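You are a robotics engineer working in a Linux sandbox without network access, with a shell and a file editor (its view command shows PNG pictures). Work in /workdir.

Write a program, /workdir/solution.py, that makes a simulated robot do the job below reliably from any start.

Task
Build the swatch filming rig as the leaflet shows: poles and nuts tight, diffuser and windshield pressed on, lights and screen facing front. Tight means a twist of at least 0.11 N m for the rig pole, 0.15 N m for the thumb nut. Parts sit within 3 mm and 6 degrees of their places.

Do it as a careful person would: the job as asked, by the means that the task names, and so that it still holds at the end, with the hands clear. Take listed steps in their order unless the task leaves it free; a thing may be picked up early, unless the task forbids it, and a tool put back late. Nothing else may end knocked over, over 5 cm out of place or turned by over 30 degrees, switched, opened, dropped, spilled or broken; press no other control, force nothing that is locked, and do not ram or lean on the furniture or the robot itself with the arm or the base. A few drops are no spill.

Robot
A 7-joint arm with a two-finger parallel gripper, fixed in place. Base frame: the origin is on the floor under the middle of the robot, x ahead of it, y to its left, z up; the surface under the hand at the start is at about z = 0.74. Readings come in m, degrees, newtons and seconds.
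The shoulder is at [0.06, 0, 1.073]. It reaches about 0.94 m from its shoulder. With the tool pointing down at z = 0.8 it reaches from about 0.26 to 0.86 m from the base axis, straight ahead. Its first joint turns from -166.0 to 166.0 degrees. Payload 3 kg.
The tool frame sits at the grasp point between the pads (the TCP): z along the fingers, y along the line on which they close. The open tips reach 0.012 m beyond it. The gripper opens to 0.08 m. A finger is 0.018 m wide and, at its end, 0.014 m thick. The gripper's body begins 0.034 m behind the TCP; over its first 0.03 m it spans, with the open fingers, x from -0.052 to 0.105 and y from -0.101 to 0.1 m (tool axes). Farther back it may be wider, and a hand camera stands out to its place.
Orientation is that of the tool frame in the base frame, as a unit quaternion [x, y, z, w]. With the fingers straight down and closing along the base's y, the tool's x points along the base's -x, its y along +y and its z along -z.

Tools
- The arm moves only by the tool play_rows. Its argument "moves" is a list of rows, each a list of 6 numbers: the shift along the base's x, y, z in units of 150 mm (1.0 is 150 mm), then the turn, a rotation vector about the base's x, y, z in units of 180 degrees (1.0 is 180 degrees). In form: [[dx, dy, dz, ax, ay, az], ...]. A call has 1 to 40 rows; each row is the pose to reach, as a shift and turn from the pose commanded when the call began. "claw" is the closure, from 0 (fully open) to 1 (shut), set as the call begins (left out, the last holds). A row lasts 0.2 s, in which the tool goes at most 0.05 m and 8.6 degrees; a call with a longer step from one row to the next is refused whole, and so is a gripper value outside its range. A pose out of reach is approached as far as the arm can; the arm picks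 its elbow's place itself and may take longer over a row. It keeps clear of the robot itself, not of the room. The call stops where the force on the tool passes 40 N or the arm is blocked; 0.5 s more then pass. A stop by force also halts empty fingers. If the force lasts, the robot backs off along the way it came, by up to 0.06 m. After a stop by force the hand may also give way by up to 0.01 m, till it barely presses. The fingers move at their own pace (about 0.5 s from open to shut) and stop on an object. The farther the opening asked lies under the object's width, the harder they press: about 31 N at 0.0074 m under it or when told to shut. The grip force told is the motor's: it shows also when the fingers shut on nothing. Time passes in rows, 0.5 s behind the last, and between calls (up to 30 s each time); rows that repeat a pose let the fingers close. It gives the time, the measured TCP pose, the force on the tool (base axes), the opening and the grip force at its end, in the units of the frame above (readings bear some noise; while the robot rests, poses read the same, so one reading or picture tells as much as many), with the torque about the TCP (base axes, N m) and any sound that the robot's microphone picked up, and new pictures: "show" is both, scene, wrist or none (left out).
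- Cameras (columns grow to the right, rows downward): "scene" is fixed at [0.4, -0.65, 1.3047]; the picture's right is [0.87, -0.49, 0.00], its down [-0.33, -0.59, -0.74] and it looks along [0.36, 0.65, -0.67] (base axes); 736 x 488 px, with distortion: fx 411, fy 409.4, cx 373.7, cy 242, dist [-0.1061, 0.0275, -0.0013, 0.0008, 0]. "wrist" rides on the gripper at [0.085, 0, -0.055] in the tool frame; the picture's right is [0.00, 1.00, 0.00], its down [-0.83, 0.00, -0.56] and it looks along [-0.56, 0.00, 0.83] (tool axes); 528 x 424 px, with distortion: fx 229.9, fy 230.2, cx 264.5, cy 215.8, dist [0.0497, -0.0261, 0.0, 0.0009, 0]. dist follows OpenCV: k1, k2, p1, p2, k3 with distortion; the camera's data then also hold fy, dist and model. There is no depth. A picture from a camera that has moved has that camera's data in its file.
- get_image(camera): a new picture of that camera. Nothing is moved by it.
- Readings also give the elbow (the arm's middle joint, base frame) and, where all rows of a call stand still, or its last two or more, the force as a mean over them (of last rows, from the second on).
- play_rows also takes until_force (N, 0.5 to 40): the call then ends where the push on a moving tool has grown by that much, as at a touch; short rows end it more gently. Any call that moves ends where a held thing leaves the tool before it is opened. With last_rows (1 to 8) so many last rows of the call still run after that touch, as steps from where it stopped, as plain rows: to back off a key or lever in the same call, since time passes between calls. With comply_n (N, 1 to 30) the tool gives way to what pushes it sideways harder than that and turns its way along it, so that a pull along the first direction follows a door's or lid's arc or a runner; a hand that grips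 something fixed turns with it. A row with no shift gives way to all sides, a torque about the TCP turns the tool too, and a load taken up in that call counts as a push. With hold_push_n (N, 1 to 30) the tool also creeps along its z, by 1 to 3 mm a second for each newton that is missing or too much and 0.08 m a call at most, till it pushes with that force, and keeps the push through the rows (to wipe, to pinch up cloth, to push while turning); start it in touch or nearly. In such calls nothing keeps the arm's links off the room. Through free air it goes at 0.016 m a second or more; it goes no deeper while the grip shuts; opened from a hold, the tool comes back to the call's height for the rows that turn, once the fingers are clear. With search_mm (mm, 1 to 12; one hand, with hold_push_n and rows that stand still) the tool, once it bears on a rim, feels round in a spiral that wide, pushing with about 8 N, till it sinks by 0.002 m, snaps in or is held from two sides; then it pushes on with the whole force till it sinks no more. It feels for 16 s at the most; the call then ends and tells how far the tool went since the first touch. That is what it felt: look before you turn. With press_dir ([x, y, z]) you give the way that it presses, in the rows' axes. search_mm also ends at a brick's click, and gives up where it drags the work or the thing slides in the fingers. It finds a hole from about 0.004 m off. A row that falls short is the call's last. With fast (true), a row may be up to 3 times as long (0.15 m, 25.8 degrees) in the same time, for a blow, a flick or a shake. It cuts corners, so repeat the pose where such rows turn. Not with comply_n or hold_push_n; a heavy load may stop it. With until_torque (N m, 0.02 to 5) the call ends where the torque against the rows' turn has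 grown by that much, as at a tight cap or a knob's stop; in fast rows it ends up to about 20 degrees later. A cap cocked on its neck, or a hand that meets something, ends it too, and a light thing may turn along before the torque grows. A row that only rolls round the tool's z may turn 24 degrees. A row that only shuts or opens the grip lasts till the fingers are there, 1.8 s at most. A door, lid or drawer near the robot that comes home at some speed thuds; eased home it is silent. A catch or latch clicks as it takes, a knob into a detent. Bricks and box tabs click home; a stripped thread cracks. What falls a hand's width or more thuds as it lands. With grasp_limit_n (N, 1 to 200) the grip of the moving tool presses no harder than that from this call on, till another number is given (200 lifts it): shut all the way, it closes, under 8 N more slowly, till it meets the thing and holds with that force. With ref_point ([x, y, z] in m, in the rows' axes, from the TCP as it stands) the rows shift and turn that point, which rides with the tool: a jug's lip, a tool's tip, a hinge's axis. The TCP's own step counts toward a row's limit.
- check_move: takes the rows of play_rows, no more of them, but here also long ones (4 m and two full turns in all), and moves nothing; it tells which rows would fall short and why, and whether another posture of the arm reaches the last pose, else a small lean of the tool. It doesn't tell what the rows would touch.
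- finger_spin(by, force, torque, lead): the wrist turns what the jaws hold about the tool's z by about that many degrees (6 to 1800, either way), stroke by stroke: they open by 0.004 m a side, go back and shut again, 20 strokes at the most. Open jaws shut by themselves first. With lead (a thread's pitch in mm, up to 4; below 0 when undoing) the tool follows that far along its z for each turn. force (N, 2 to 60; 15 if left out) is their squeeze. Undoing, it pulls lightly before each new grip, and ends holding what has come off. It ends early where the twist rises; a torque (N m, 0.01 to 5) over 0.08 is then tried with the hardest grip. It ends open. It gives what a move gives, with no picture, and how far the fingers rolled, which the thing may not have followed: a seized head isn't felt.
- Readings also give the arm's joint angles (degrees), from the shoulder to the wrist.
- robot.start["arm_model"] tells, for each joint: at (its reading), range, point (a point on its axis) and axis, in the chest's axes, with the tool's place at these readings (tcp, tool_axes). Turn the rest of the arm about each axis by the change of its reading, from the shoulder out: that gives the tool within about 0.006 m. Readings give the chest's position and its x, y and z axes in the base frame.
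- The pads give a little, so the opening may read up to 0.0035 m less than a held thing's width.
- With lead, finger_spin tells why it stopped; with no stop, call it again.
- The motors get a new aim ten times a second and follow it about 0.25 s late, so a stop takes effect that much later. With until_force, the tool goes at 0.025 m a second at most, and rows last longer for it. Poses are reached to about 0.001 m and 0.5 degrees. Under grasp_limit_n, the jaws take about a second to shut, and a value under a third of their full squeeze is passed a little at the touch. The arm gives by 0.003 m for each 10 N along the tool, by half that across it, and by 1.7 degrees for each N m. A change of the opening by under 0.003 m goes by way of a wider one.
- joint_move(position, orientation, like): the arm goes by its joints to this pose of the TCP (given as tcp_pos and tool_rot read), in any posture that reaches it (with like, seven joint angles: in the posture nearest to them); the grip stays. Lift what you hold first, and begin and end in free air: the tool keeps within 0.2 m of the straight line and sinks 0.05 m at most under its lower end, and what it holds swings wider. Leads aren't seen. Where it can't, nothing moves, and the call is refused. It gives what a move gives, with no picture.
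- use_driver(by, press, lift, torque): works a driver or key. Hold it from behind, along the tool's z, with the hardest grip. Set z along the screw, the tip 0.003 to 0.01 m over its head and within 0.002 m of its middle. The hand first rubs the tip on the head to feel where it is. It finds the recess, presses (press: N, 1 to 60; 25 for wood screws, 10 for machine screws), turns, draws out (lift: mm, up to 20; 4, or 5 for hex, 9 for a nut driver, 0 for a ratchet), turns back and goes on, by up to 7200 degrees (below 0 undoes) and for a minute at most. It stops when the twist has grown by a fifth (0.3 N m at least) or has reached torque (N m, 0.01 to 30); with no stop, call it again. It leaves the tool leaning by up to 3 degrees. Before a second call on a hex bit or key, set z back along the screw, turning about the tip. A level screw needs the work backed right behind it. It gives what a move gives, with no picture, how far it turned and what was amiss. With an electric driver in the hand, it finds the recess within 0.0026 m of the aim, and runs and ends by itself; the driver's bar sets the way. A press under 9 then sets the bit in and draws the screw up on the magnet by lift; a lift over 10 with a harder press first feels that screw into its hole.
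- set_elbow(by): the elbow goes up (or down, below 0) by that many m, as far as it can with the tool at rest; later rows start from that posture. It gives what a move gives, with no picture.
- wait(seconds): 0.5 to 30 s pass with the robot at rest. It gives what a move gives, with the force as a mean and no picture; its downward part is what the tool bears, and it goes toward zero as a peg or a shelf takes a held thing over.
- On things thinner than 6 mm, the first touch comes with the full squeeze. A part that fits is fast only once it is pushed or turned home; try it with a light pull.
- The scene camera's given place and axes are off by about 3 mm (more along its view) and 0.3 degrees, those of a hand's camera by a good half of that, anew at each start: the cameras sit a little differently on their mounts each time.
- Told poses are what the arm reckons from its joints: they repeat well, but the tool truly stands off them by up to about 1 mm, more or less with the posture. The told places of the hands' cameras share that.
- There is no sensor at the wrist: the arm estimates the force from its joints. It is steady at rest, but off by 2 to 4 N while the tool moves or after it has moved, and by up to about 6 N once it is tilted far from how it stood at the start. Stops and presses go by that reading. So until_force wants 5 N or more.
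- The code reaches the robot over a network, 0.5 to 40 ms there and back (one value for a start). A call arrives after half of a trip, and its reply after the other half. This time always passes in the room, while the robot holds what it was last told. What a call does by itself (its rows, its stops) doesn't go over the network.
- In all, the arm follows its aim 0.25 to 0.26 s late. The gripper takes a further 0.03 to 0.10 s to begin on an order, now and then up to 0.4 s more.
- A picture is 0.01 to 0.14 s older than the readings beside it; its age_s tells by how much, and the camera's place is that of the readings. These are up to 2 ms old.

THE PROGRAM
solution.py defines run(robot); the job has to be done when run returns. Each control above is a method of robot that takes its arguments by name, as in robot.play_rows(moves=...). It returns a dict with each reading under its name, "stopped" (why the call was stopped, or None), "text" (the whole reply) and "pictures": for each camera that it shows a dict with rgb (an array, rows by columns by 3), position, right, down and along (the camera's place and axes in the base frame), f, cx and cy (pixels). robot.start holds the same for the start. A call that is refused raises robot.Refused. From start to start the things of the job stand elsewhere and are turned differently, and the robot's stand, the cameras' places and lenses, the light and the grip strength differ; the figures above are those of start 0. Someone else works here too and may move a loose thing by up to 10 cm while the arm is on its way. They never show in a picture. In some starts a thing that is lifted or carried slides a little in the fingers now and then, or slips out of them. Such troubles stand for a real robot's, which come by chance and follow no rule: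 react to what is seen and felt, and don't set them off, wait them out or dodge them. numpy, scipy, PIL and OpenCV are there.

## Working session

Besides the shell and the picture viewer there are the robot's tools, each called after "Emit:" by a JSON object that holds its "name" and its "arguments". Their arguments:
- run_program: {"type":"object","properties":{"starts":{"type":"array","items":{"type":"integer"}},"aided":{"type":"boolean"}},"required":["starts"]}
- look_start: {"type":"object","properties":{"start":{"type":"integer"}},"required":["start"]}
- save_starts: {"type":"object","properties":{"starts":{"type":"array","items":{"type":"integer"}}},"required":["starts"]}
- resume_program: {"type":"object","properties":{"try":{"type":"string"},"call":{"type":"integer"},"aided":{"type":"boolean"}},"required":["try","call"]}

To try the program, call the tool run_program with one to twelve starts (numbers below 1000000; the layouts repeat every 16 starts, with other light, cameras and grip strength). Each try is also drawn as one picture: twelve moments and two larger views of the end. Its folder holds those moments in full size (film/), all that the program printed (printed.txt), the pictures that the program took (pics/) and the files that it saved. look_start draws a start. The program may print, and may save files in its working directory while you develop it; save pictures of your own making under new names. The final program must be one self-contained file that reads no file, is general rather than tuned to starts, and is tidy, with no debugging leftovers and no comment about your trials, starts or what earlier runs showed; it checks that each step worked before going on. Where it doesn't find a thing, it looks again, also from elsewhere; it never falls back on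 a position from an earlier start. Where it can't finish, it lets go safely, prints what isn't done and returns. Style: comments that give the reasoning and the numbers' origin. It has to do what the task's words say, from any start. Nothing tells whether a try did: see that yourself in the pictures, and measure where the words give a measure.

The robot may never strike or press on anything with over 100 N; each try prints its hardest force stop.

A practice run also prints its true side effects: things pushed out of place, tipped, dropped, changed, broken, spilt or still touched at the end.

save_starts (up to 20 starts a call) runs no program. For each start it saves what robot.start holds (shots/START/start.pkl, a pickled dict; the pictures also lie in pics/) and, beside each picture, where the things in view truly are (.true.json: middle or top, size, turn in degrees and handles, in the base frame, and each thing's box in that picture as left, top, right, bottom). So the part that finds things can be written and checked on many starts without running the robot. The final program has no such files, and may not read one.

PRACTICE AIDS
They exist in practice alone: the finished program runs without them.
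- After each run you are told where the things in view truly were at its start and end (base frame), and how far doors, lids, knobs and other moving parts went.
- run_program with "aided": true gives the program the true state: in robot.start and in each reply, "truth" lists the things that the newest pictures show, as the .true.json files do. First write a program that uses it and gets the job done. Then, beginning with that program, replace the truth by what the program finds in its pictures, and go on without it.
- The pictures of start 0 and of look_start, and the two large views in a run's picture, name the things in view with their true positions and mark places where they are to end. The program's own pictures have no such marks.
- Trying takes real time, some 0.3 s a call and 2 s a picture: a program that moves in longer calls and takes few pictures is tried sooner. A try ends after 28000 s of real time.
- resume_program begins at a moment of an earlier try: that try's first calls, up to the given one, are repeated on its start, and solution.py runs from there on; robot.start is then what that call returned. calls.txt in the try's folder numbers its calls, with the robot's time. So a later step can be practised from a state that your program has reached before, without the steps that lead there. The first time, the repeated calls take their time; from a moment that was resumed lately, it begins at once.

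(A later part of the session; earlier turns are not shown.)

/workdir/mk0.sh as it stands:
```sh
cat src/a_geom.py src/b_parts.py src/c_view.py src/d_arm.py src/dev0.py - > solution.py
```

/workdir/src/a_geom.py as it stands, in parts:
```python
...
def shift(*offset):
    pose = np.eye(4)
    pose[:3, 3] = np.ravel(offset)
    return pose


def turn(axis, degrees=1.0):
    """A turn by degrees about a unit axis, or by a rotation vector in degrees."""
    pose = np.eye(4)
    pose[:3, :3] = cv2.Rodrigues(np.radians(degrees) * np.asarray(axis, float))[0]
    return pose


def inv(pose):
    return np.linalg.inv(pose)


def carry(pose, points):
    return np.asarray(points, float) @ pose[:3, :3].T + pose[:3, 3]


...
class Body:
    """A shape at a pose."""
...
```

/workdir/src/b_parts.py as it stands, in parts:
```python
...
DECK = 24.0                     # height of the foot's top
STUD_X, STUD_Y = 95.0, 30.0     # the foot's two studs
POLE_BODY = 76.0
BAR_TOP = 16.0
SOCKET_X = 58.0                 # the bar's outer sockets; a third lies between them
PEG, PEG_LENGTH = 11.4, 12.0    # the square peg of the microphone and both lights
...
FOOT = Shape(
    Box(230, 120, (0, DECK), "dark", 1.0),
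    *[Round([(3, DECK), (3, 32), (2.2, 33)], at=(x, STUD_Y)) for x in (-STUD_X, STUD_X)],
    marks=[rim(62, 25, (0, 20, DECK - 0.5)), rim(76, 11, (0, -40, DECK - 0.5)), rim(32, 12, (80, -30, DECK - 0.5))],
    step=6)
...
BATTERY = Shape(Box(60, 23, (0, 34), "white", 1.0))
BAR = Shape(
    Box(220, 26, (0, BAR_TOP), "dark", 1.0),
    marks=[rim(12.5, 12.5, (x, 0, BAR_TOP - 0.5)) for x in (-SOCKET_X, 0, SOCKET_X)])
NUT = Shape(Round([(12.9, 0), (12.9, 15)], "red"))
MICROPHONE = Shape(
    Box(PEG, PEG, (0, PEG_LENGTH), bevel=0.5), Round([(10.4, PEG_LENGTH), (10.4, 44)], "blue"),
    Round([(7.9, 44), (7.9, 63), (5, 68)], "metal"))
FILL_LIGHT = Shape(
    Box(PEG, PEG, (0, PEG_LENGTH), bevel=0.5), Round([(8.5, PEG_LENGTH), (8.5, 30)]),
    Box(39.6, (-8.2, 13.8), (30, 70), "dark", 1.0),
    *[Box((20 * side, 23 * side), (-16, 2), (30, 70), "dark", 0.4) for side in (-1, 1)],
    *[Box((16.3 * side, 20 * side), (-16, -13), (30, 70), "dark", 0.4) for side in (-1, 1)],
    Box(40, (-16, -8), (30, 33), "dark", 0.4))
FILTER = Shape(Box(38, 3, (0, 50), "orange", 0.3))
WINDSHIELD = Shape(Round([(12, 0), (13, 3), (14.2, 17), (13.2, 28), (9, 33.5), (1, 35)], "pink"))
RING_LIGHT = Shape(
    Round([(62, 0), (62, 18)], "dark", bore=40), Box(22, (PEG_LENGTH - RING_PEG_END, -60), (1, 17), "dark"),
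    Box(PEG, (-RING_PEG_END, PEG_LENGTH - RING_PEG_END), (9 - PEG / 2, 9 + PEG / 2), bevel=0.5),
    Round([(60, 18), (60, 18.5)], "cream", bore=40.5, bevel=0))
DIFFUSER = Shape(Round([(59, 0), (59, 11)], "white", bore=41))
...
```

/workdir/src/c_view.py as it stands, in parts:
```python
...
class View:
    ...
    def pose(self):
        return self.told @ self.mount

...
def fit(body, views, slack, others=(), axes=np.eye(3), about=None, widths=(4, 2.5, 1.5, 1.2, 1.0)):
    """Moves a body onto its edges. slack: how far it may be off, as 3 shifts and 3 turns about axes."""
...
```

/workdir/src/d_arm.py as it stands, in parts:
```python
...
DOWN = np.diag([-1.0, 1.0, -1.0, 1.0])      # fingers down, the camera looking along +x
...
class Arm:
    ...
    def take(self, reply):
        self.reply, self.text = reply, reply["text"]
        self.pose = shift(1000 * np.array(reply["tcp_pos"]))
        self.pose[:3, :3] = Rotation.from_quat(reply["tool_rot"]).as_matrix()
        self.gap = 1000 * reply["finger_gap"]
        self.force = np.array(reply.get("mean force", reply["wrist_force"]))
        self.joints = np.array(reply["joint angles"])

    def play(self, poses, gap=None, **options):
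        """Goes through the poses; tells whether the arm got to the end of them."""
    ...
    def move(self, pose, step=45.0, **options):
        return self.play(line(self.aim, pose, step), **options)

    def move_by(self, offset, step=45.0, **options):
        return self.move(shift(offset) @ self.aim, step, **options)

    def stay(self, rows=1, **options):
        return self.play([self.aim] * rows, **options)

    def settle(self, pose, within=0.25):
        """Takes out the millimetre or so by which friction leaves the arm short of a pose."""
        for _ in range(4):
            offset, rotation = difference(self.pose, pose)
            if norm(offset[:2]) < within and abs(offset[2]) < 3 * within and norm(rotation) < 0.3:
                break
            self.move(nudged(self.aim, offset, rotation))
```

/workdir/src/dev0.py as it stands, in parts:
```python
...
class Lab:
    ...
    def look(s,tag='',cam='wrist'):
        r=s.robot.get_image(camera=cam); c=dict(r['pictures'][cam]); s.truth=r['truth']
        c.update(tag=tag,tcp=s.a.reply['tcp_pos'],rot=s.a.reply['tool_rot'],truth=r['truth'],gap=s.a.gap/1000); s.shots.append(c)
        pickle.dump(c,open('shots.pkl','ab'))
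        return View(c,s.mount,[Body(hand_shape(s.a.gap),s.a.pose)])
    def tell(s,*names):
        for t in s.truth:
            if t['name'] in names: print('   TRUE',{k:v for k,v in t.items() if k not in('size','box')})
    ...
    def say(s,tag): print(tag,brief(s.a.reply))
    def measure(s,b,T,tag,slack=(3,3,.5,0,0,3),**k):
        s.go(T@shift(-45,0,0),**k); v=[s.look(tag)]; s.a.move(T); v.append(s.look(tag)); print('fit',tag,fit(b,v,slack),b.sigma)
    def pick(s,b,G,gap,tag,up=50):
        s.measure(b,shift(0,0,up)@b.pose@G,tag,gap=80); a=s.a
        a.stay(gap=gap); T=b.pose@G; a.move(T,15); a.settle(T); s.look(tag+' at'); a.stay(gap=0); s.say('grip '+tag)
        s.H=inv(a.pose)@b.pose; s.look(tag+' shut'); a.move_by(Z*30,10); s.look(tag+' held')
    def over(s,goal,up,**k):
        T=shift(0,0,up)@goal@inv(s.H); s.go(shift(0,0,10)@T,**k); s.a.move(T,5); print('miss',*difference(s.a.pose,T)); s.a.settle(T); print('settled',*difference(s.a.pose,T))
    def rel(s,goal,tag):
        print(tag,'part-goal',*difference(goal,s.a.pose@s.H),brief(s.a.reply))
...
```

```bash
cd /workdir; cat $(ls -d runs/* | tail -1)/printed.txt | cut -c1-520
```

```text
mount [-0.65 -1.34 -1.45] [ 0.02 -0.04 -0.02] [598.7  -85.06 740.01] [ -0.06   0.05 -89.42]
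fit pole [ 0.71 -1.61 -0.2  -0.   -0.   -0.  ] [0.14 0.14 0.35 0.   0.   3.  ]
grip pole t: 27.4 | p: [0.4348, 0.1662, 0.8091] | F: [0.5, -0.1, -0.6] | mean force: [0.38, -0.21, -0.48] | moment: [-0.13, 0.18, -0.05] | gap: 0.0216 | gf: 26.1
fit foot [ 0.21  0.09 -0.16 -0.   -0.    0.01] [0.11 0.12 0.19 0.   0.   0.09]
miss [ 0.35 -0.06 -0.3 ] [ 0.06  0.15 -0.  ]
settled [ 0.25 -0.06 -0.1 ] [ 0.06  0.15 -0.  ]
touch part-goal [0.03 0.68 2.4 ] [-0.06 -0.15  0.11] t: 42.3 | p: [0.6279, 0.0109, 0.836] | F: [-1.2, -0.2, -0.2] | moment: [-0.08, 0.07, -0.02] | gap: 0.0216 | gf: 26.9 | stopped in row 9: the force on the tool changed by as much as was asked; the commanded pose now lies on the row's line, as far along as the tool got
   TRUE {'name': 'rig foot', 'centre': [0.599, -0.084, 0.756], 'yaw': -89.0, 'tilt': 0, 'foot_top_z': [0.74, 0.773]}
   TRUE {'name': 'rig pole', 'centre': [0.628, 0.012, 0.817], 'yaw': -68.0, 'tilt': 0, 'foot_top_z': [0.767, 0.866]}
   TRUE {'name': 'rig pole', 'centre': [0.524, 0.274, 0.789], 'yaw': -66.0, 'tilt': 0, 'foot_top_z': [0.74, 0.839]}
spin part-goal [-0.1   0.97  0.8 ] [  0.3   -0.26 179.49] t: 81.8 | p: [0.628, 0.0113, 0.8344] | F: [0.7, -0.5, -0.5] | mean force: [0.5, -0.37, -0.75] | moment: [0.03, 0.21, -0.17] | gap: 0.0347 | gf: 0.1 | fingers rolled: 720.0 | strokes: 5
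[ 32.1  29.1 -30.3 122.1  25.8  35.1 118.7]
   TRUE {'name': 'rig foot', 'centre': [0.599, -0.084, 0.756], 'yaw': -89.0, 'tilt': 0, 'foot_top_z': [0.74, 0.773]}
   TRUE {'name': 'rig pole', 'centre': [0.628, 0.012, 0.815], 'yaw': -68.0, 'tilt': 0, 'foot_top_z': [0.765, 0.864]}
   TRUE {'name': 'rig pole', 'centre': [0.524, 0.274, 0.789], 'yaw': -66.0, 'tilt': 0, 'foot_top_z': [0.74, 0.839]}
spin part-goal [-0.13  1.43 -0.4 ] [ -0.22   0.51 -20.57] t: 122.7 | p: [0.6285, 0.0117, 0.8332] | F: [0.3, -0.4, -0.4] | mean force: [0.37, -0.38, -0.54] | moment: [-0.02, 0.11, -0.1] | gap: 0.0347 | gf: 0.0 | fingers rolled: 364.0 | strokes: 5 | stopped: the twist at the wrist rose to the torque asked for
[ -0.3  25.3   1.5 122.9  -1.5  32.4 -22.4]
   TRUE {'name': 'rig foot', 'centre': [0.599, -0.083, 0.756], 'yaw': -89.0, 'tilt': 0, 'foot_top_z': [0.74, 0.773]}
   TRUE {'name': 'rig pole', 'centre': [0.628, 0.012, 0.814], 'yaw': -68.0, 'tilt': 0, 'foot_top_z': [0.764, 0.863]}
   TRUE {'name': 'rig pole', 'centre': [0.524, 0.274, 0.789], 'yaw': -66.0, 'tilt': 0, 'foot_top_z': [0.74, 0.839]}
fit pole [ 0.24 -1.19  0.33  0.    0.   -0.01] [0.14 0.15 0.31 0.   0.   3.  ]
grip pole t: 135.3 | p: [0.5243, 0.2725, 0.8099] | F: [0.9, -0.2, -0.3] | mean force: [0.57, -0.32, -0.38] | moment: [0.15, 0.28, -0.02] | gap: 0.0215 | gf: 26.7
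fit foot [-0.14  0.21 -0.11  0.    0.    0.02] [0.05 0.08 0.1  0.   0.   0.05]
miss [ 0.26  0.07 -0.42] [ 0.  0. -0.]
settled [ 0.36 -0.33 -0.22] [0.23 0.34 0.  ]
touch part-goal [-0.12  0.12  8.52] [-0.17 -0.19 -0.  ] t: 149.8 | p: [0.631, -0.1794, 0.8423] | F: [-0.9, 0.3, 0.5] | moment: [-0.09, 0.27, -0.16] | gap: 0.0215 | gf: 27.0 | stopped in row 6: the force on the tool changed by as much as was asked; the commanded pose now lies on the row's line, as far along as the tool got
   TRUE {'name': 'rig foot', 'centre': [0.599, -0.083, 0.756], 'yaw': -89.0, 'tilt': 0, 'foot_top_z': [0.74, 0.773]}
   TRUE {'name': 'rig pole', 'centre': [0.628, 0.012, 0.814], 'yaw': -68.0, 'tilt': 0, 'foot_top_z': [0.764, 0.863]}
   TRUE {'name': 'rig pole', 'centre': [0.631, -0.179, 0.822], 'yaw': -67.0, 'tilt': 1, 'foot_top_z': [0.772, 0.872]}
search part-goal [-3.25  0.1   3.12] [ 0.39 -0.34 -0.25] t: 167.4 | p: [0.6277, -0.1801, 0.8369] | F: [4.8, 0.1, 4.9] | mean force: [-0.85, 0.26, 5.69] | moment: [0.09, 0.45, -0.1] | gap: 0.0213 | gf: 26.8 | the tool went since the first touch: [-0.0027, -0.001, -0.0001]
spin part-goal [-3.77 -1.34  2.13] [   1.11   -0.32 -179.89] t: 205.9 | p: [0.6266, -0.1802, 0.8359] | F: [-0.4, 0.2, -1.2] | mean force: [-0.38, 0.22, -1.32] | moment: [0.08, 0.21, -0.08] | gap: 0.0347 | gf: 0.0 | fingers rolled: 720.0 | strokes: 5
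[ 12.8  32.4 -30.6 116.8  27.   37.1  99.4]
   TRUE {'name': 'rig foot', 'centre': [0.598, -0.085, 0.756], 'yaw': -90.0, 'tilt': 0, 'foot_top_z': [0.74, 0.773]}
   TRUE {'name': 'rig pole', 'centre': [0.628, 0.01, 0.814], 'yaw': -69.0, 'tilt': 0, 'foot_top_z': [0.764, 0.863]}
   TRUE {'name': 'rig pole', 'centre': [0.627, -0.18, 0.815], 'yaw': -66.0, 'tilt': 0, 'foot_top_z': [0.765, 0.864]}
spin part-goal [-3.88 -0.41  1.92] [   0.56   -0.05 -147.42] t: 239.8 | p: [0.6267, -0.1797, 0.8357] | F: [0.1, 0.0, -1.7] | mean force: [-0.06, 0.04, -1.85] | moment: [0.07, 0.17, 0.1] | gap: 0.0343 | gf: 0.1 | fingers rolled: 343.0 | strokes: 4 | stopped: the twist at the wrist rose to the torque asked for
[  5.8  30.6 -23.4 117.   20.3  36.1  71.2]
   TRUE {'name': 'rig foot', 'centre': [0.597, -0.085, 0.756], 'yaw': -90.0, 'tilt': 0, 'foot_top_z': [0.74, 0.773]}
   TRUE {'name': 'rig pole', 'centre': [0.628, 0.01, 0.814], 'yaw': -69.0, 'tilt': 0, 'foot_top_z': [0.764, 0.863]}
   TRUE {'name': 'rig pole', 'centre': [0.627, -0.18, 0.814], 'yaw': -68.0, 'tilt': 0, 'foot_top_z': [0.764, 0.863]}
```

```bash
cd /workdir; sh mk0.sh <<'E'
def run(robot):
    L=Lab(robot,shift(-0.65,-1.34,-1.45)@turn([0.02,-0.04,-0.02])); a=L.a
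    foot=Body(FOOT,shift(597,-86,740)@turn(Z,-90))
    def put(goal,up,tag,names,F=6,gap=45,extra=2):
        L.over(goal,up); a.move_by(-Z*(up+extra),2,until_force=F); L.rel(goal,tag); L.look(tag); L.tell(*names)
    def leave(gap): a.stay(gap=gap); a.move_by(Z*45,15)
    b=Body(BATTERY,shift(722,-558,740)@turn(Z,-176))
    bar=Body(BAR,shift(731,-122,740)@turn(Z,-86)); L.pick(bar,shift(0,0,14)@DOWN,42,'bar')
    goal=lambda:foot.pose@shift(0,30,DECK+76)
    L.measure(foot,shift(0,0,45)@goal()@inv(L.H),'foot')
    put(goal(),26,'bar',['cross bar','rig foot']); leave(45); bar.pose=goal()
    for (x,y),sx in(((439,-258),-95),((534,-244),95)):
        n=Body(NUT,shift(x,y,740)); L.pick(n,shift(0,0,14)@DOWN,42,'nut')
        g=bar.pose@shift(sx,0,16); g[:3,:3]=n.pose[:3,:3]
        put(g,11,'nut',['thumb nut'])
        for k in range(2):
            a.take(robot.finger_spin(by=1500,force=20,torque=0.22,lead=1.0)); a.aim=a.pose; L.rel(g,'spin'); L.look('spun'); L.tell('thumb nut','rig foot','cross bar')
            if a.reply['stopped']: break
        leave(45)
    m=Body(MICROPHONE,shift(533,-491,740)@turn(Z,-82)); L.pick(m,turn(Z,90)@shift(0,0,40)@DOWN,40,'mic')
    L.measure(bar,shift(0,0,35)@bar.pose@shift(-58,0,4)@inv(L.H),'bar',slack=(3,3,2,0,0,2))
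    m.pose=bar.pose@shift(-58,0,4); put(m.pose,16,'mic',['microphone']); leave(40)
    f=Body(FILL_LIGHT,shift(635,-304,746)@turn(Z,-90)); L.pick(f,shift(0,-6,62)@turn(Z,90)@DOWN,65,'fill')
    f.pose=bar.pose@shift(58,0,4); put(f.pose,16,'fill',['fill light']); leave(65)
    c=Body(FILTER,shift(730,-292,744)@turn(Z,-88)); L.pick(c,shift(0,0,53)@turn(Z,90)@DOWN,52,'filter')
    L.measure(f,shift(0,0,60)@f.pose@shift(0,-10.6,33)@inv(L.H),'fill',slack=(3,3,2,1,1,4))
    put(f.pose@shift(0,-10.6,33),41,'filter',['fill light','colour filter']); leave(52); L.look(); L.tell('fill light','colour filter')
    w=Body(WINDSHIELD,shift(671,-378,740)); L.pick(w,shift(0,0,24)@turn(Z,30)@turn(Y,-25)@DOWN,45,'wind')
    L.measure(m,shift(0,0,45)@shift(m.pose[:3,3]+Z*44)@inv(L.H),'mic',slack=(3,3,2,2,2,4))
    g=shift(m.pose[:3,3]+Z*44); put(g,28,'wind',['foam windshield','microphone'],F=5,extra=10)
    for k in range(6):
        a.move_by(-Z*1.5,hold=None) if 0 else a.play([shift(0,0,-1.5)@a.aim]*3); L.rel(g,'push')
    L.look(); L.tell('foam windshield','microphone')
    a.move_by(Z*4,2); leave(45); L.look(); L.tell('foam windshield','microphone')
E
```

```text
(no output)
```

Emit:
{"name": "resume_program", "arguments": {"try": "005_start1", "call": 75, "aided": true}}

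```text
start 1: the program ran to its end; ended at 689 s after 204 calls; force stops 0; side effects: none; picture: runs/006_start1/film.png
truly, at the start (base frame, m): rig foot middle [0.599, -0.084, 0.756], turned -89.0 degrees; cross bar middle [0.731, -0.121, 0.748], turned -86.0 degrees; ring light middle [0.665, 0.115, 0.749], turned -90.0 degrees; microphone middle [0.533, -0.49, 0.774], turned -82.0 degrees; fill light middle [0.634, -0.303, 0.781], turned -90.0 degrees; colour filter middle [0.73, -0.291, 0.769], turned -88.0 degrees; shutter remote middle [0.784, -0.25, 0.765], turned 83.0 degrees; battery pack middle [0.722, -0.557, 0.757], turned -176.0 degrees; phone middle [0.749, -0.398, 0.819], turned -89.0 degrees; rig pole middle [0.434, 0.168, 0.789], turned -68.0 degrees; rig pole middle [0.524, 0.274, 0.789], turned -66.0 degrees; thumb nut middle [0.439, -0.257, 0.747], turned -107.0 degrees; thumb nut middle [0.534, -0.243, 0.747], turned -77.0 degrees; diffuser ring middle [0.728, 0.281, 0.745], turned 23.0 degrees; foam windshield middle [0.671, -0.377, 0.757], turned -133.0 degrees
truly, at the end (base frame, m): rig foot middle [0.597, -0.085, 0.756], turned -90.0 degrees; cross bar middle [0.626, -0.086, 0.847], turned -91.0 degrees; ring light middle [0.665, 0.115, 0.749], turned -90.0 degrees; microphone middle [0.627, -0.026, 0.877], turned -90.0 degrees; fill light middle [0.625, -0.146, 0.878], turned -91.0 degrees; colour filter middle [0.616, -0.147, 0.901], turned -91.0 degrees; shutter remote middle [0.784, -0.25, 0.765], turned 83.0 degrees; battery pack middle [0.722, -0.557, 0.757], turned -176.0 degrees; phone middle [0.753, -0.397, 0.819], turned -87.0 degrees; rig pole middle [0.628, 0.01, 0.814], turned -69.0 degrees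; rig pole middle [0.626, -0.18, 0.814], turned -68.0 degrees; thumb nut middle [0.628, 0.01, 0.863], turned -54.0 degrees; thumb nut middle [0.626, -0.18, 0.863], turned -46.0 degrees; diffuser ring middle [0.728, 0.281, 0.745], turned 23.0 degrees; foam windshield middle [0.627, -0.026, 0.905], turned -134.0 degrees; parts block middle [0.635, -0.275, 0.749], turned -90.0 degrees
: 0.0268 | gf: 26.9
fit mic [-0.37  1.34  0.71 -0.39  1.33 -0.02] [0.19 0.13 0.29 0.31 0.34 3.97]
miss [0.5  0.1  0.34] [ 0.32  0.2  -0.04]
settled [ 0.8  -0.2  -0.26] [-0.2   0.32 -0.05]
wind part-goal [-0.81  0.17 -0.04] [ 0.17 -0.21  0.05] t: 678.2 | p: [0.6248, -0.0269, 0.9114] | F: [0.4, 0.7, -0.3] | moment: [0.04, 0.29, -0.31] | gap: 0.0268 | gf: 26.9 | heard: snap | stopped in row 16: the force on the tool changed by as much as was asked; the commanded pose now lies on the row's line, as far along as the tool got
   TRUE {'name': 'microphone', 'centre': [0.627, -0.025, 0.877], 'yaw': -90.0, 'tilt': 0, 'foot_top_z': [0.843, 0.911]}
   TRUE {'name': 'foam windshield', 'centre': [0.627, -0.026, 0.905], 'yaw': -134.0, 'tilt': 0, 'foot_top_z': [0.887, 0.923]}
push part-goal [-0.77  0.18 -0.04] [ 0.2  -0.32  0.05] t: 679.4 | p: [0.6248, -0.0269, 0.9114] | F: [0.6, 1.1, 1.1] | mean force: [0.51, 1.15, 1.26] | moment: [0.04, 0.27, -0.29] | gap: 0.0268 | gf: 26.6
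push part-goal [-0.77  0.17 -0.14] [ 0.18 -0.33  0.15] t: 680.5 | p: [0.6248, -0.0269, 0.9113] | F: [-0.2, 1.5, 5.6] | mean force: [-0.2, 1.49, 5.5] | moment: [0.06, 0.28, -0.26] | gap: 0.0268 | gf: 26.9
push part-goal [-0.67  0.07 -0.14] [ 0.18 -0.33  0.15] t: 681.7 | p: [0.6249, -0.027, 0.9113] | F: [-0.5, 1.7, 7.8] | mean force: [-0.61, 1.71, 7.59] | moment: [0.03, 0.33, -0.26] | gap: 0.0268 | gf: 26.6
push part-goal [-0.23  0.09 -0.24] [ 0.23 -0.43  0.04] t: 682.8 | p: [0.6253, -0.027, 0.9112] | F: [-1.3, 2.0, 11.7] | mean force: [-1.36, 2.06, 11.55] | moment: [0.09, 0.28, -0.26] | gap: 0.0268 | gf: 26.6
push part-goal [-0.08 -0.01 -0.14] [ 0.24 -0.54  0.14] t: 684.0 | p: [0.6254, -0.0271, 0.9113] | F: [-1.4, 2.3, 13.5] | mean force: [-1.52, 2.24, 13.52] | moment: [0.04, 0.28, -0.25] | gap: 0.0268 | gf: 27.4
push part-goal [-0.11 -0.04 -0.14] [ 0.16 -0.7   0.14] t: 685.1 | p: [0.6253, -0.0271, 0.9113] | F: [-1.0, 2.2, 16.8] | mean force: [-0.97, 2.05, 16.89] | moment: [0.03, 0.27, -0.25] | gap: 0.0268 | gf: 27.1
   TRUE {'name': 'microphone', 'centre': [0.627, -0.026, 0.877], 'yaw': -90.0, 'tilt': 0, 'foot_top_z': [0.843, 0.911]}
   TRUE {'name': 'foam windshield', 'centre': [0.627, -0.026, 0.905], 'yaw': -134.0, 'tilt': 0, 'foot_top_z': [0.887, 0.922]}
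   TRUE {'name': 'microphone', 'centre': [0.627, -0.026, 0.877], 'yaw': -90.0, 'tilt': 0, 'foot_top_z': [0.843, 0.911]}
   TRUE {'name': 'foam windshield', 'centre': [0.627, -0.026, 0.905], 'yaw': -134.0, 'tilt': 0, 'foot_top_z': [0.887, 0.922]}
```

```bash
cd /workdir; cat $(ls -d runs/* | tail -1)/printed.txt | sed 's/the force on the tool changed by as much as was asked.*/FORCE/; s/moment: [^|]*| //' | cut -c1-300
```

```text
fit bar [ 0.51 -1.44 -0.24 -0.   -0.    0.21] [0.05 0.42 0.25 0.   0.   0.05]
grip bar t: 252.1 | p: [0.7317, -0.1231, 0.7538] | F: [-0.1, -0.9, -1.2] | mean force: [-0.03, -1.1, -1.54] | gap: 0.026 | gf: 27.1
fit foot [ 0.11  0.07  0.   -0.    0.   -0.36] [0.15 0.34 0.32 0.   0.   0.08]
miss [0.02 0.21 0.14] [ 0.    0.   -0.27]
settled [0.02 0.21 0.14] [ 0.    0.   -0.27]
bar part-goal [ 0.08 -0.41  0.56] [-0.   -0.    0.27] t: 263.8 | p: [0.6274, -0.0862, 0.8546] | F: [-0.3, 0.0, -0.2] | gap: 0.026 | gf: 26.4 | stopped in row 14: FORCE
   TRUE {'name': 'rig foot', 'centre': [0.597, -0.085, 0.756], 'yaw': -90.0, 'tilt': 0, 'foot_top_z': [0.74, 0.773]}
   TRUE {'name': 'cross bar', 'centre': [0.627, -0.084, 0.847], 'yaw': -90.0, 'tilt': 0, 'foot_top_z': [0.839, 0.855]}
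fit nut [ 0.76 -0.22 -0.39  0.   -0.   -0.02] [0.13 0.07 0.22 0.   0.   3.  ]
grip nut t: 277.7 | p: [0.4397, -0.2585, 0.7534] | F: [-0.4, -0.3, -0.4] | mean force: [-0.57, -0.48, -0.24] | gap: 0.0249 | gf: 27.2
miss [-0.16 -0.2  -0.21] [-0.11  0.11 -0.  ]
settled [-0.26 -0.3   0.09] [ 0. -0.  0.]
nut part-goal [0.28 1.43 4.51] [ 0.11 -0.11  0.11] t: 288.4 | p: [0.6279, 0.01, 0.8743] | F: [1.2, 3.2, -0.2] | gap: 0.0248 | gf: 27.1 | stopped in row 5: FORCE
   TRUE {'name': 'thumb nut', 'centre': [0.627, 0.01, 0.869], 'yaw': -106.0, 'tilt': 0, 'foot_top_z': [0.861, 0.876]}
   TRUE {'name': 'thumb nut', 'centre': [0.534, -0.243, 0.747], 'yaw': -77.0, 'tilt': 0, 'foot_top_z': [0.74, 0.755]}
spin part-goal [0.47 1.24 1.61] [   0.32    0.71 -130.31] t: 347.9 | p: [0.628, 0.0102, 0.8714] | F: [-0.1, 0.0, -0.4] | mean force: [-0.29, 0.09, -0.48] | gap: 0.0391 | gf: 0.0 | fingers rolled: 1030.0 | strokes: 7
   TRUE {'name': 'rig foot', 'centre': [0.597, -0.085, 0.756], 'yaw': -90.0, 'tilt': 0, 'foot_top_z': [0.74, 0.773]}
   TRUE {'name': 'cross bar', 'centre': [0.627, -0.084, 0.847], 'yaw': -90.0, 'tilt': 0, 'foot_top_z': [0.839, 0.855]}
   TRUE {'name': 'thumb nut', 'centre': [0.628, 0.01, 0.866], 'yaw': -54.0, 'tilt': 0, 'foot_top_z': [0.858, 0.873]}
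   TRUE {'name': 'thumb nut', 'centre': [0.534, -0.243, 0.747], 'yaw': -77.0, 'tilt': 0, 'foot_top_z': [0.74, 0.755]}
spin part-goal [ 0.54  0.94 -0.99] [   1.62    0.13 -130.56] t: 416.6 | p: [0.6278, 0.0099, 0.8688] | F: [-0.5, 0.7, -1.4] | mean force: [-0.33, 0.71, -1.76] | gap: 0.0391 | gf: 0.1 | fingers rolled: 1080.0 | strokes: 7
   TRUE {'name': 'rig foot', 'centre': [0.597, -0.085, 0.756], 'yaw': -90.0, 'tilt': 0, 'foot_top_z': [0.74, 0.773]}
   TRUE {'name': 'cross bar', 'centre': [0.627, -0.084, 0.847], 'yaw': -90.0, 'tilt': 0, 'foot_top_z': [0.839, 0.855]}
   TRUE {'name': 'thumb nut', 'centre': [0.628, 0.01, 0.863], 'yaw': -53.0, 'tilt': 0, 'foot_top_z': [0.855, 0.87]}
   TRUE {'name': 'thumb nut', 'centre': [0.534, -0.243, 0.747], 'yaw': -77.0, 'tilt': 0, 'foot_top_z': [0.74, 0.755]}
fit nut [-0.13 -0.27  0.02  0.   -0.   -0.04] [0.13 0.07 0.22 0.   0.   3.  ]
grip nut t: 431.3 | p: [0.534, -0.2443, 0.7541] | F: [0.0, 0.3, -0.6] | mean force: [0.08, 0.43, -0.72] | gap: 0.0249 | gf: 27.1
miss [-0.26  0.45  0.18] [0.11 0.11 0.11]
settled [ 0.34 -0.35  0.58] [0.23 0.11 0.11]
nut part-goal [-0.21  0.82  4.62] [-0.11 -0.11 -0.11] t: 441.2 | p: [0.6264, -0.1803, 0.8747] | F: [-0.1, 0.3, 0.3] | gap: 0.0249 | gf: 26.9 | stopped in row 6: FORCE
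   TRUE {'name': 'thumb nut', 'centre': [0.628, 0.01, 0.863], 'yaw': -53.0, 'tilt': 0, 'foot_top_z': [0.855, 0.87]}
   TRUE {'name': 'thumb nut', 'centre': [0.626, -0.18, 0.869], 'yaw': -77.0, 'tilt': 0, 'foot_top_z': [0.861, 0.876]}
spin part-goal [-0.37  0.57  2.22] [  -0.59   -0.27 -150.34] t: 501.9 | p: [0.6261, -0.1805, 0.8723] | F: [-0.4, 0.7, -0.7] | mean force: [-0.14, 0.58, -0.79] | gap: 0.0391 | gf: 0.0 | fingers rolled: 1050.0 | strokes: 7
   TRUE {'name': 'rig foot', 'centre': [0.597, -0.085, 0.756], 'yaw': -90.0, 'tilt': 0, 'foot_top_z': [0.74, 0.773]}
   TRUE {'name': 'cross bar', 'centre': [0.626, -0.086, 0.847], 'yaw': -91.0, 'tilt': 0, 'foot_top_z': [0.839, 0.855]}
   TRUE {'name': 'thumb nut', 'centre': [0.628, 0.01, 0.863], 'yaw': -53.0, 'tilt': 0, 'foot_top_z': [0.855, 0.87]}
   TRUE {'name': 'thumb nut', 'centre': [0.626, -0.18, 0.866], 'yaw': -47.0, 'tilt': 0, 'foot_top_z': [0.858, 0.873]}
spin part-goal [-0.44  0.97  0.42] [  -1.37    0.51 -151.03] t: 570.2 | p: [0.6262, -0.1802, 0.8705] | F: [0.3, -0.3, -1.4] | mean force: [0.22, -0.3, -1.36] | gap: 0.04 | gf: 0.1 | fingers rolled: 1080.0 | strokes: 7
   TRUE {'name': 'rig foot', 'centre': [0.597, -0.085, 0.756], 'yaw': -90.0, 'tilt': 0, 'foot_top_z': [0.74, 0.773]}
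   TRUE {'name': 'cross bar', 'centre': [0.626, -0.086, 0.847], 'yaw': -91.0, 'tilt': 0, 'foot_top_z': [0.839, 0.855]}
   TRUE {'name': 'thumb nut', 'centre': [0.628, 0.01, 0.863], 'yaw': -53.0, 'tilt': 0, 'foot_top_z': [0.855, 0.87]}
   TRUE {'name': 'thumb nut', 'centre': [0.626, -0.18, 0.863], 'yaw': -46.0, 'tilt': 0, 'foot_top_z': [0.855, 0.87]}
fit mic [ 0.29 -0.3   0.4  -0.    0.    0.01] [0.22 0.08 0.35 0.   0.   3.  ]
grip mic t: 585.0 | p: [0.5326, -0.4906, 0.7795] | F: [-0.2, 0.3, -0.9] | mean force: [-0.3, 0.21, -1.01] | gap: 0.0199 | gf: 26.9
fit bar [-0.13 -1.18 -1.1   0.    0.    0.09] [0.2  0.18 0.3  0.   0.   0.08]
miss [-0.74  0.59 -0.1 ] [-0.02 -0.37 -0.48]
settled [-0.44 -0.41 -0.1 ] [ 0.1   0.08 -0.02]
mic part-goal [0.39 1.24 0.6 ] [-0.1  -0.08  0.02] t: 600.0 | p: [0.627, -0.0272, 0.8826] | F: [-0.3, 1.7, -0.7] | gap: 0.0199 | gf: 27.1 | stopped in row 9: FORCE
   TRUE {'name': 'microphone', 'centre': [0.627, -0.027, 0.877], 'yaw': -90.0, 'tilt': 0, 'foot_top_z': [0.843, 0.911]}
fit fill [ 0.27 -0.81  0.41 -0.    0.    0.33] [0.1  0.05 0.15 0.   0.   0.34]
grip fill t: 613.0 | p: [0.6286, -0.3048, 0.8087] | F: [-0.7, 0.3, -1.0] | mean force: [-0.92, 0.49, -0.97] | gap: 0.0456 | gf: 27.5
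miss [ 0.44  0.88 -0.01] [ 0.11 -0.    0.2 ]
settled [-0.06 -0.02 -0.51] [-0.23  0.11 -0.03]
fill part-goal [-0.02 -0.45 10.82] [ 0.12 -0.11  0.03] t: 622.4 | p: [0.6199, -0.1458, 0.916] | F: [-0.3, -0.5, -0.2] | gap: 0.0456 | gf: 27.3 | stopped in row 5: FORCE
   TRUE {'name': 'fill light', 'centre': [0.626, -0.145, 0.888], 'yaw': -90.0, 'tilt': 0, 'foot_top_z': [0.853, 0.924]}
fit filter [ 0.48 -0.33  0.19 -0.    0.    0.01] [0.14 0.09 0.26 0.   0.   0.47]
grip filter t: 634.7 | p: [0.7308, -0.2925, 0.7965] | F: [1.1, 0.8, -1.9] | mean force: [0.99, 0.75, -1.79] | gap: 0.0372 | gf: 26.9
fit fill [-0.59 -2.38 -0.32 -0.33 -1.05 -0.96] [0.39 0.28 0.64 0.55 0.64 0.62]
miss [-0.59 -1.06  0.11] [ 0.12 -0.25 -0.03]
settled [0.11 0.04 0.11] [ 0.01 -0.25  0.08]
filter part-goal [0.77 0.06 4.69] [-0.01  0.25 -0.08] t: 648.9 | p: [0.6159, -0.1473, 0.9324] | F: [-0.3, 0.0, 0.5] | gap: 0.0369 | gf: 26.6 | stopped in row 22: FORCE
   TRUE {'name': 'fill light', 'centre': [0.625, -0.146, 0.878], 'yaw': -91.0, 'tilt': 0, 'foot_top_z': [0.843, 0.913]}
   TRUE {'name': 'colour filter', 'centre': [0.615, -0.147, 0.901], 'yaw': -91.0, 'tilt': 0, 'foot_top_z': [0.876, 0.926]}
   TRUE {'name': 'fill light', 'centre': [0.625, -0.146, 0.878], 'yaw': -91.0, 'tilt': 0, 'foot_top_z': [0.843, 0.913]}
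   TRUE {'name': 'colour filter', 'centre': [0.616, -0.147, 0.901], 'yaw': -91.0, 'tilt': 0, 'foot_top_z': [0.876, 0.926]}
fit wind [-1.11 -0.5   0.47 -0.    0.    0.01] [0.18 0.16 0.3  0.   0.   3.  ]
grip wind t: 661.4 | p: [0.6695, -0.3773, 0.7643] | F: [-0.6, 1.1, -1.4] | mean force: [-0.63, 0.91, -1.45] | gap: 0.0268 | gf: 26.9
fit mic [-0.37  1.34  0.71 -0.39  1.33 -0.02] [0.19 0.13 0.29 0.31 0.34 3.97]
miss [0.5  0.1  0.34] [ 0.32  0.2  -0.04]
settled [ 0.8  -0.2  -0.26] [-0.2   0.32 -0.05]
wind part-goal [-0.81  0.17 -0.04] [ 0.17 -0.21  0.05] t: 678.2 | p: [0.6248, -0.0269, 0.9114] | F: [0.4, 0.7, -0.3] | gap: 0.0268 | gf: 26.9 | heard: snap | stopped in row 16: FORCE
   TRUE {'name': 'microphone', 'centre': [0.627, -0.025, 0.877], 'yaw': -90.0, 'tilt': 0, 'foot_top_z': [0.843, 0.911]}
   TRUE {'name': 'foam windshield', 'centre': [0.627, -0.026, 0.905], 'yaw': -134.0, 'tilt': 0, 'foot_top_z': [0.887, 0.923]}
push part-goal [-0.77  0.18 -0.04] [ 0.2  -0.32  0.05] t: 679.4 | p: [0.6248, -0.0269, 0.9114] | F: [0.6, 1.1, 1.1] | mean force: [0.51, 1.15, 1.26] | gap: 0.0268 | gf: 26.6
push part-goal [-0.77  0.17 -0.14] [ 0.18 -0.33  0.15] t: 680.5 | p: [0.6248, -0.0269, 0.9113] | F: [-0.2, 1.5, 5.6] | mean force: [-0.2, 1.49, 5.5] | gap: 0.0268 | gf: 26.9
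push part-goal [-0.67  0.07 -0.14] [ 0.18 -0.33  0.15] t: 681.7 | p: [0.6249, -0.027, 0.9113] | F: [-0.5, 1.7, 7.8] | mean force: [-0.61, 1.71, 7.59] | gap: 0.0268 | gf: 26.6
push part-goal [-0.23  0.09 -0.24] [ 0.23 -0.43  0.04] t: 682.8 | p: [0.6253, -0.027, 0.9112] | F: [-1.3, 2.0, 11.7] | mean force: [-1.36, 2.06, 11.55] | gap: 0.0268 | gf: 26.6
push part-goal [-0.08 -0.01 -0.14] [ 0.24 -0.54  0.14] t: 684.0 | p: [0.6254, -0.0271, 0.9113] | F: [-1.4, 2.3, 13.5] | mean force: [-1.52, 2.24, 13.52] | gap: 0.0268 | gf: 27.4
push part-goal [-0.11 -0.04 -0.14] [ 0.16 -0.7   0.14] t: 685.1 | p: [0.6253, -0.0271, 0.9113] | F: [-1.0, 2.2, 16.8] | mean force: [-0.97, 2.05, 16.89] | gap: 0.0268 | gf: 27.1
   TRUE {'name': 'microphone', 'centre': [0.627, -0.026, 0.877], 'yaw': -90.0, 'tilt': 0, 'foot_top_z': [0.843, 0.911]}
   TRUE {'name': 'foam windshield', 'centre': [0.627, -0.026, 0.905], 'yaw': -134.0, 'tilt': 0, 'foot_top_z': [0.887, 0.922]}
   TRUE {'name': 'microphone', 'centre': [0.627, -0.026, 0.877], 'yaw': -90.0, 'tilt': 0, 'foot_top_z': [0.843, 0.911]}
   TRUE {'name': 'foam windshield', 'centre': [0.627, -0.026, 0.905], 'yaw': -134.0, 'tilt': 0, 'foot_top_z': [0.887, 0.922]}
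```

```bash
cd /workdir; sed -i 's/^POLE_BODY = 76.0/POLE_BODY = 75.0/; s/^SOCKET_X = 58.0/SOCKET_X = 60.0/' src/b_parts.py; cat > last.sh <<'E'
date; cat $(ls -d runs/* | tail -1)/printed.txt | sed 's/the force on the tool changed by as much as was asked.*/FORCE/; s/moment: [^|]*| //; s/F: [^|]*| mean force/mF/' | cut -c1-${1:-260}
E
sh mk0.sh <<'E'
def run(robot):
    t0=time.time(); print(time.ctime())
    L=Lab(robot,shift(-0.65,-1.34,-1.45)@turn([0.02,-0.04,-0.02])); a=L.a
    bar=Body(BAR,shift(626,-87,839)@turn(Z,-90.6))
    r=Body(RING_LIGHT,shift(707.5,114,740)@turn(Z,-90)); L.pick(r,shift(0,-85,14)@turn(Z,90)@DOWN,40,'ring')
    goal=lambda:bar.pose@shift(0,0,151)@turn(X,90)@shift(0,0,-9)
    a.move_by([0,0,190]); a.move(shift(0,0,70)@goal()@inv(L.H)); L.say('over'); v=[L.look('ring over')]; L.tell('ring light')
    a.move(shift(0,0,25)@goal()@inv(L.H)); v.append(L.look('ring over')); print(fit(bar,v,[2,2,.5,0,0,1],[Body(RING_LIGHT,a.pose@L.H)]))
    T=shift(0,0,15)@goal()@inv(L.H); a.move(T,5); a.settle(T); L.rel(goal(),'set'); L.look(); L.tell('ring light','cross bar')
    a.move_by(-Z*18,2,until_force=7); L.rel(goal(),'in'); L.look(); L.tell('ring light')
    a.stay(gap=36); a.move(a.aim@shift(0,0,-50),15); L.look('ring in'); L.tell('ring light','rig foot'); r.pose=goal()
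    a.move_by([-30,0,100]); v=[L.look('ring up')]
    a.move(shift(600,280,1000)@DOWN)
    d=Body(DIFFUSER,shift(728,280,740)@turn(Z,-90)); L.pick(d,shift(50,0,13.5)@turn(Z,90)@DOWN,36,'diff')
    goal=lambda:r.pose@shift(0,0,18.5)
    a.move_by([0,0,200]); T=goal()@shift(0,0,80)@inv(L.H); a.move(shift(0,200,0)@T); a.move(T); v.append(L.look('ring up'))
    print('ring fit',fit(r,v[:1],[2,2,1,2,2,3],about=carry(r.pose,(0,-141,9))))
    T=goal()@shift(0,0,6)@inv(L.H); a.move(T,15); a.settle(T); L.rel(goal(),'near'); L.look('near'); L.tell('ring light','diffuser ring')
    for k in range(14):
        a.play([a.aim@shift(0,0,1)]*2); L.rel(goal(),'push')
        if k%2 or 'snap' in a.text: L.look('push'); L.tell('ring light','diffuser ring','rig foot')
        if 'snap' in a.text or a.force[0]<-12: break
    L.look('end','scene')
    a.stay(gap=30); a.move(a.aim@shift(0,0,-50),10); L.look('end'); L.tell('ring light','diffuser ring','rig foot'); print(time.time()-t0)
E
```

```text
(no output)
```

Emit:
{"name": "resume_program", "arguments": {"try": "006_start1", "call": 204, "aided": true}}

```text
start 1: the program crashed; ended at 365 s after 4 calls; force stops 0; side effects: none; picture: runs/007_start1/film.png
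truly, at the start (base frame, m): rig foot middle [0.599, -0.084, 0.756], turned -89.0 degrees; cross bar middle [0.731, -0.121, 0.748], turned -86.0 degrees; ring light middle [0.665, 0.115, 0.749], turned -90.0 degrees; microphone middle [0.533, -0.49, 0.774], turned -82.0 degrees; fill light middle [0.634, -0.303, 0.781], turned -90.0 degrees; colour filter middle [0.73, -0.291, 0.769], turned -88.0 degrees; shutter remote middle [0.784, -0.25, 0.765], turned 83.0 degrees; battery pack middle [0.722, -0.557, 0.757], turned -176.0 degrees; phone middle [0.749, -0.398, 0.819], turned -89.0 degrees; rig pole middle [0.434, 0.168, 0.789], turned -68.0 degrees; rig pole middle [0.524, 0.274, 0.789], turned -66.0 degrees; thumb nut middle [0.439, -0.257, 0.747], turned -107.0 degrees; thumb nut middle [0.534, -0.243, 0.747], turned -77.0 degrees; diffuser ring middle [0.728, 0.281, 0.745], turned 23.0 degrees; foam windshield middle [0.671, -0.377, 0.757], turned -133.0 degrees
truly, at the end (base frame, m): rig foot middle [0.597, -0.085, 0.756], turned -90.0 degrees; cross bar middle [0.68, -0.125, 0.748], turned -95.0 degrees; ring light middle [0.665, 0.115, 0.749], turned -90.0 degrees; microphone middle [0.533, -0.49, 0.774], turned -82.0 degrees; fill light middle [0.634, -0.303, 0.781], turned -89.0 degrees; colour filter middle [0.73, -0.291, 0.769], turned -88.0 degrees; shutter remote middle [0.784, -0.25, 0.765], turned 83.0 degrees; battery pack middle [0.722, -0.557, 0.757], turned -176.0 degrees; phone middle [0.749, -0.398, 0.819], turned -89.0 degrees; rig pole middle [0.628, 0.01, 0.814], turned -69.0 degrees; rig pole middle [0.627, -0.18, 0.814], turned -68.0 degrees; thumb nut middle [0.439, -0.257, 0.747], turned -107.0 degrees; thumb nut middle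 [0.534, -0.243, 0.747], turned -77.0 degrees; diffuser ring middle [0.728, 0.281, 0.745], turned 23.0 degrees; foam windshield middle [0.671, -0.377, 0.757], turned -133.0 degrees
Wed Dec 23 15:02:13 2026
SHORT t: 364.0
tcp_pos: [0.5623, -0.3135, 1.2983]
tool_rot: [0.959, 0.282, 0.022, -0.013]
wrist_force: [0.2, -0.3, -0.7]
moment: [-0.09, 0.2, -0.15]
finger_gap: 0.08
grip_force: 0.1
joint angles: [-70.5, 74.6, 137.1, 66.9, -89.8, 136.7, -208.7]
elbow: [0.209, -0.2529, 1.2152]
out of reach, approached as far as the arm can: row 2 (row 2: joint 7 at its end (1 is at the shoulder); short by 0.013 m and 4.0 degrees)
joints allow a turn about the tool's z of: [320.0, 0.0]
chest position: [-0.0001, 0.0001, 1.0732]
chest axes: [[1.0, 0.0, -0.0001], [0.0, 1.0, 0.0], [0.0001, 0.0, 1.0]]
Traceback (most recent call last):
  File "solution.py", line 610, in run
    r=Body(RING_LIGHT,shift(707.5,114,740)@turn(Z,-90)); L.pick(r,shift(0,-85,14)@turn(Z,90)@DOWN,40,'ring')
                                                         ~~~~~~^^^^^^^^^^^^^^^^^^^^^^^^^^^^^^^^^^^^^^^^^^^^^
  File "solution.py", line 598, in pick
    s.measure(b,shift(0,0,up)@b.pose@G,tag,gap=80); a=s.a
    ~~~~~~~~~^^^^^^^^^^^^^^^^^^^^^^^^^^^^^^^^^^^^^
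  File "solution.py", line 596, in measure
    s.go(T@shift(-45,0,0),**k); v=[s.look(tag)]; s.a.move(T); v.append(s.look(tag)); print('fit',tag,fit(b,v,slack),b.sigma)
                                                                                                                    ^^^^^^^
AttributeError: 'Body' object has no attribute 'sigma'
```

```bash
cd /workdir; sh last.sh
```

```text
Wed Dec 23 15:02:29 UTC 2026
Wed Dec 23 15:02:13 2026
SHORT t: 364.0
tcp_pos: [0.5623, -0.3135, 1.2983]
tool_rot: [0.959, 0.282, 0.022, -0.013]
wrist_force: [0.2, -0.3, -0.7]
moment: [-0.09, 0.2, -0.15]
finger_gap: 0.08
grip_force: 0.1
joint angles: [-70.5, 74.6, 137.1, 66.9, -89.8, 136.7, -208.7]
elbow: [0.209, -0.2529, 1.2152]
out of reach, approached as far as the arm can: row 2 (row 2: joint 7 at its end (1 is at the shoulder); short by 0.013 m and 4.0 degrees)
joints allow a turn about the tool's z of: [320.0, 0.0]
chest position: [-0.0001, 0.0001, 1.0732]
chest axes: [[1.0, 0.0, -0.0001], [0.0, 1.0, 0.0], [0.0001, 0.0, 1.0]]
Traceback (most recent call last):
  File "solution.py", line 610, in run
    r=Body(RING_LIGHT,shift(707.5,114,740)@turn(Z,-90)); L.pick(r,shift(0,-85,14)@turn(Z,90)@DOWN,40,'ring')
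                                                         ~~~~~~^^^^^^^^^^^^^^^^^^^^^^^^^^^^^^^^^^^^^^^^^^^^^
  File "solution.py", line 598, in pick
    s.measure(b,shift(0,0,up)@b.pose@G,tag,gap=80); a=s.a
    ~~~~~~~~~^^^^^^^^^^^^^^^^^^^^^^^^^^^^^^^^^^^^^
  File "solution.py", line 596, in measure
    s.go(T@shift(-45,0,0),**k); v=[s.look(tag)]; s.a.move(T); v.append(s.look(tag)); print('fit',tag,fit(b,v,slack),b.sigma)
                                                                                                                    ^^^^^^^
AttributeError: 'Body' object has no attribute 'sigma'
```

```bash
cd /workdir; wc -l runs/00[567]*/calls.txt; sed -n '73,80p;200,206p' runs/006_start1/calls.txt | tr '\n' ';'; tail -1 runs/006_start1/calls.txt; echo; sed -n '73,80p;200,210p' runs/007_start1/calls.txt | tr '\n' ';'; tail -2 runs/005_start1/calls.txt
```

```text
   75 runs/005_start1/calls.txt
  279 runs/006_start1/calls.txt
  208 runs/007_start1/calls.txt
  562 total
73 239.9 s get_image;74 240.9 s play_rows;75 241.8 s play_rows;76 244.9 s play_rows;77 244.9 s get_image;78 245.7 s play_rows;79 245.8 s get_image;80 246.7 s play_rows;200 613.1 s get_image;201 614.2 s play_rows;202 614.3 s get_image;203 616.9 s play_rows;204 617.8 s play_rows;205 618.5 s play_rows;206 619.3 s play_rows;279 688.7 s get_image

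73 239.9 s get_image;74 240.9 s play_rows;75 241.8 s play_rows;76 244.9 s play_rows;77 244.9 s get_image;78 245.7 s play_rows;79 245.8 s get_image;80 246.7 s play_rows;200 359.6 s get_image;201 360.7 s play_rows;202 360.8 s get_image;203 361.7 s play_rows;204 362.7 s play_rows;205 364.0 s play_rows;206 364.0 s get_image;207 364.8 s play_rows;208 364.9 s get_image;74 240.9 s play_rows
75 241.8 s play_rows
```

Emit:
{"name": "resume_program", "arguments": {"try": "006_start1", "call": 279, "aided": true}}

```text
start 1: the program crashed; ended at 429 s after 4 calls; force stops 0; side effects: none; picture: runs/008_start1/film.png
truly, at the start (base frame, m): rig foot middle [0.599, -0.084, 0.756], turned -89.0 degrees; cross bar middle [0.731, -0.121, 0.748], turned -86.0 degrees; ring light middle [0.665, 0.115, 0.749], turned -90.0 degrees; microphone middle [0.533, -0.49, 0.774], turned -82.0 degrees; fill light middle [0.634, -0.303, 0.781], turned -90.0 degrees; colour filter middle [0.73, -0.291, 0.769], turned -88.0 degrees; shutter remote middle [0.784, -0.25, 0.765], turned 83.0 degrees; battery pack middle [0.722, -0.557, 0.757], turned -176.0 degrees; phone middle [0.749, -0.398, 0.819], turned -89.0 degrees; rig pole middle [0.434, 0.168, 0.789], turned -68.0 degrees; rig pole middle [0.524, 0.274, 0.789], turned -66.0 degrees; thumb nut middle [0.439, -0.257, 0.747], turned -107.0 degrees; thumb nut middle [0.534, -0.243, 0.747], turned -77.0 degrees; diffuser ring middle [0.728, 0.281, 0.745], turned 23.0 degrees; foam windshield middle [0.671, -0.377, 0.757], turned -133.0 degrees
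truly, at the end (base frame, m): rig foot middle [0.597, -0.085, 0.756], turned -90.0 degrees; cross bar middle [0.68, -0.125, 0.748], turned -95.0 degrees; ring light middle [0.665, 0.115, 0.749], turned -90.0 degrees; microphone middle [0.533, -0.49, 0.774], turned -82.0 degrees; fill light middle [0.634, -0.303, 0.781], turned -89.0 degrees; colour filter middle [0.73, -0.291, 0.769], turned -88.0 degrees; shutter remote middle [0.784, -0.25, 0.765], turned 83.0 degrees; battery pack middle [0.722, -0.557, 0.757], turned -176.0 degrees; phone middle [0.749, -0.398, 0.819], turned -89.0 degrees; rig pole middle [0.628, 0.01, 0.814], turned -69.0 degrees; rig pole middle [0.627, -0.18, 0.814], turned -68.0 degrees; thumb nut middle [0.439, -0.257, 0.747], turned -107.0 degrees; thumb nut middle [0.534, -0.243, 0.747], turned -77.0 degrees; diffuser ring middle [0.728, 0.281, 0.745], turned 23.0 degrees; foam windshield middle [0.671, -0.377, 0.757], turned -133.0 degrees
Wed Dec 23 15:07:24 2026
SHORT t: 427.7
tcp_pos: [0.4124, -0.3642, 1.3102]
tool_rot: [0.955, 0.293, 0.032, -0.019]
wrist_force: [0.9, -0.1, -1.0]
moment: [-0.12, 0.21, -0.12]
finger_gap: 0.08
grip_force: 0.0
joint angles: [-82.9, 85.3, 153.1, 82.6, -87.8, 150.1, -208.6]
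elbow: [0.1351, -0.302, 1.172]
out of reach, approached as far as the arm can: row 2 (row 2: joint 7 at its end (1 is at the shoulder); short by 0.007 m and 2.0 degrees)
joints allow a turn about the tool's z of: [330.0, 0.0]
chest position: [-0.0, 0.0001, 1.0732]
chest axes: [[1.0, 0.0, -0.0002], [0.0, 1.0, 0.0], [0.0002, 0.0, 1.0]]
Traceback (most recent call last):
  File "solution.py", line 610, in run
    r=Body(RING_LIGHT,shift(707.5,114,740)@turn(Z,-90)); L.pick(r,shift(0,-85,14)@turn(Z,90)@DOWN,40,'ring')
                                                         ~~~~~~^^^^^^^^^^^^^^^^^^^^^^^^^^^^^^^^^^^^^^^^^^^^^
  File "solution.py", line 598, in pick
    s.measure(b,shift(0,0,up)@b.pose@G,tag,gap=80); a=s.a
    ~~~~~~~~~^^^^^^^^^^^^^^^^^^^^^^^^^^^^^^^^^^^^^
  File "solution.py", line 596, in measure
    s.go(T@shift(-45,0,0),**k); v=[s.look(tag)]; s.a.move(T); v.append(s.look(tag)); print('fit',tag,fit(b,v,slack),b.sigma)
                                                                                                                    ^^^^^^^
AttributeError: 'Body' object has no attribute 'sigma'
```

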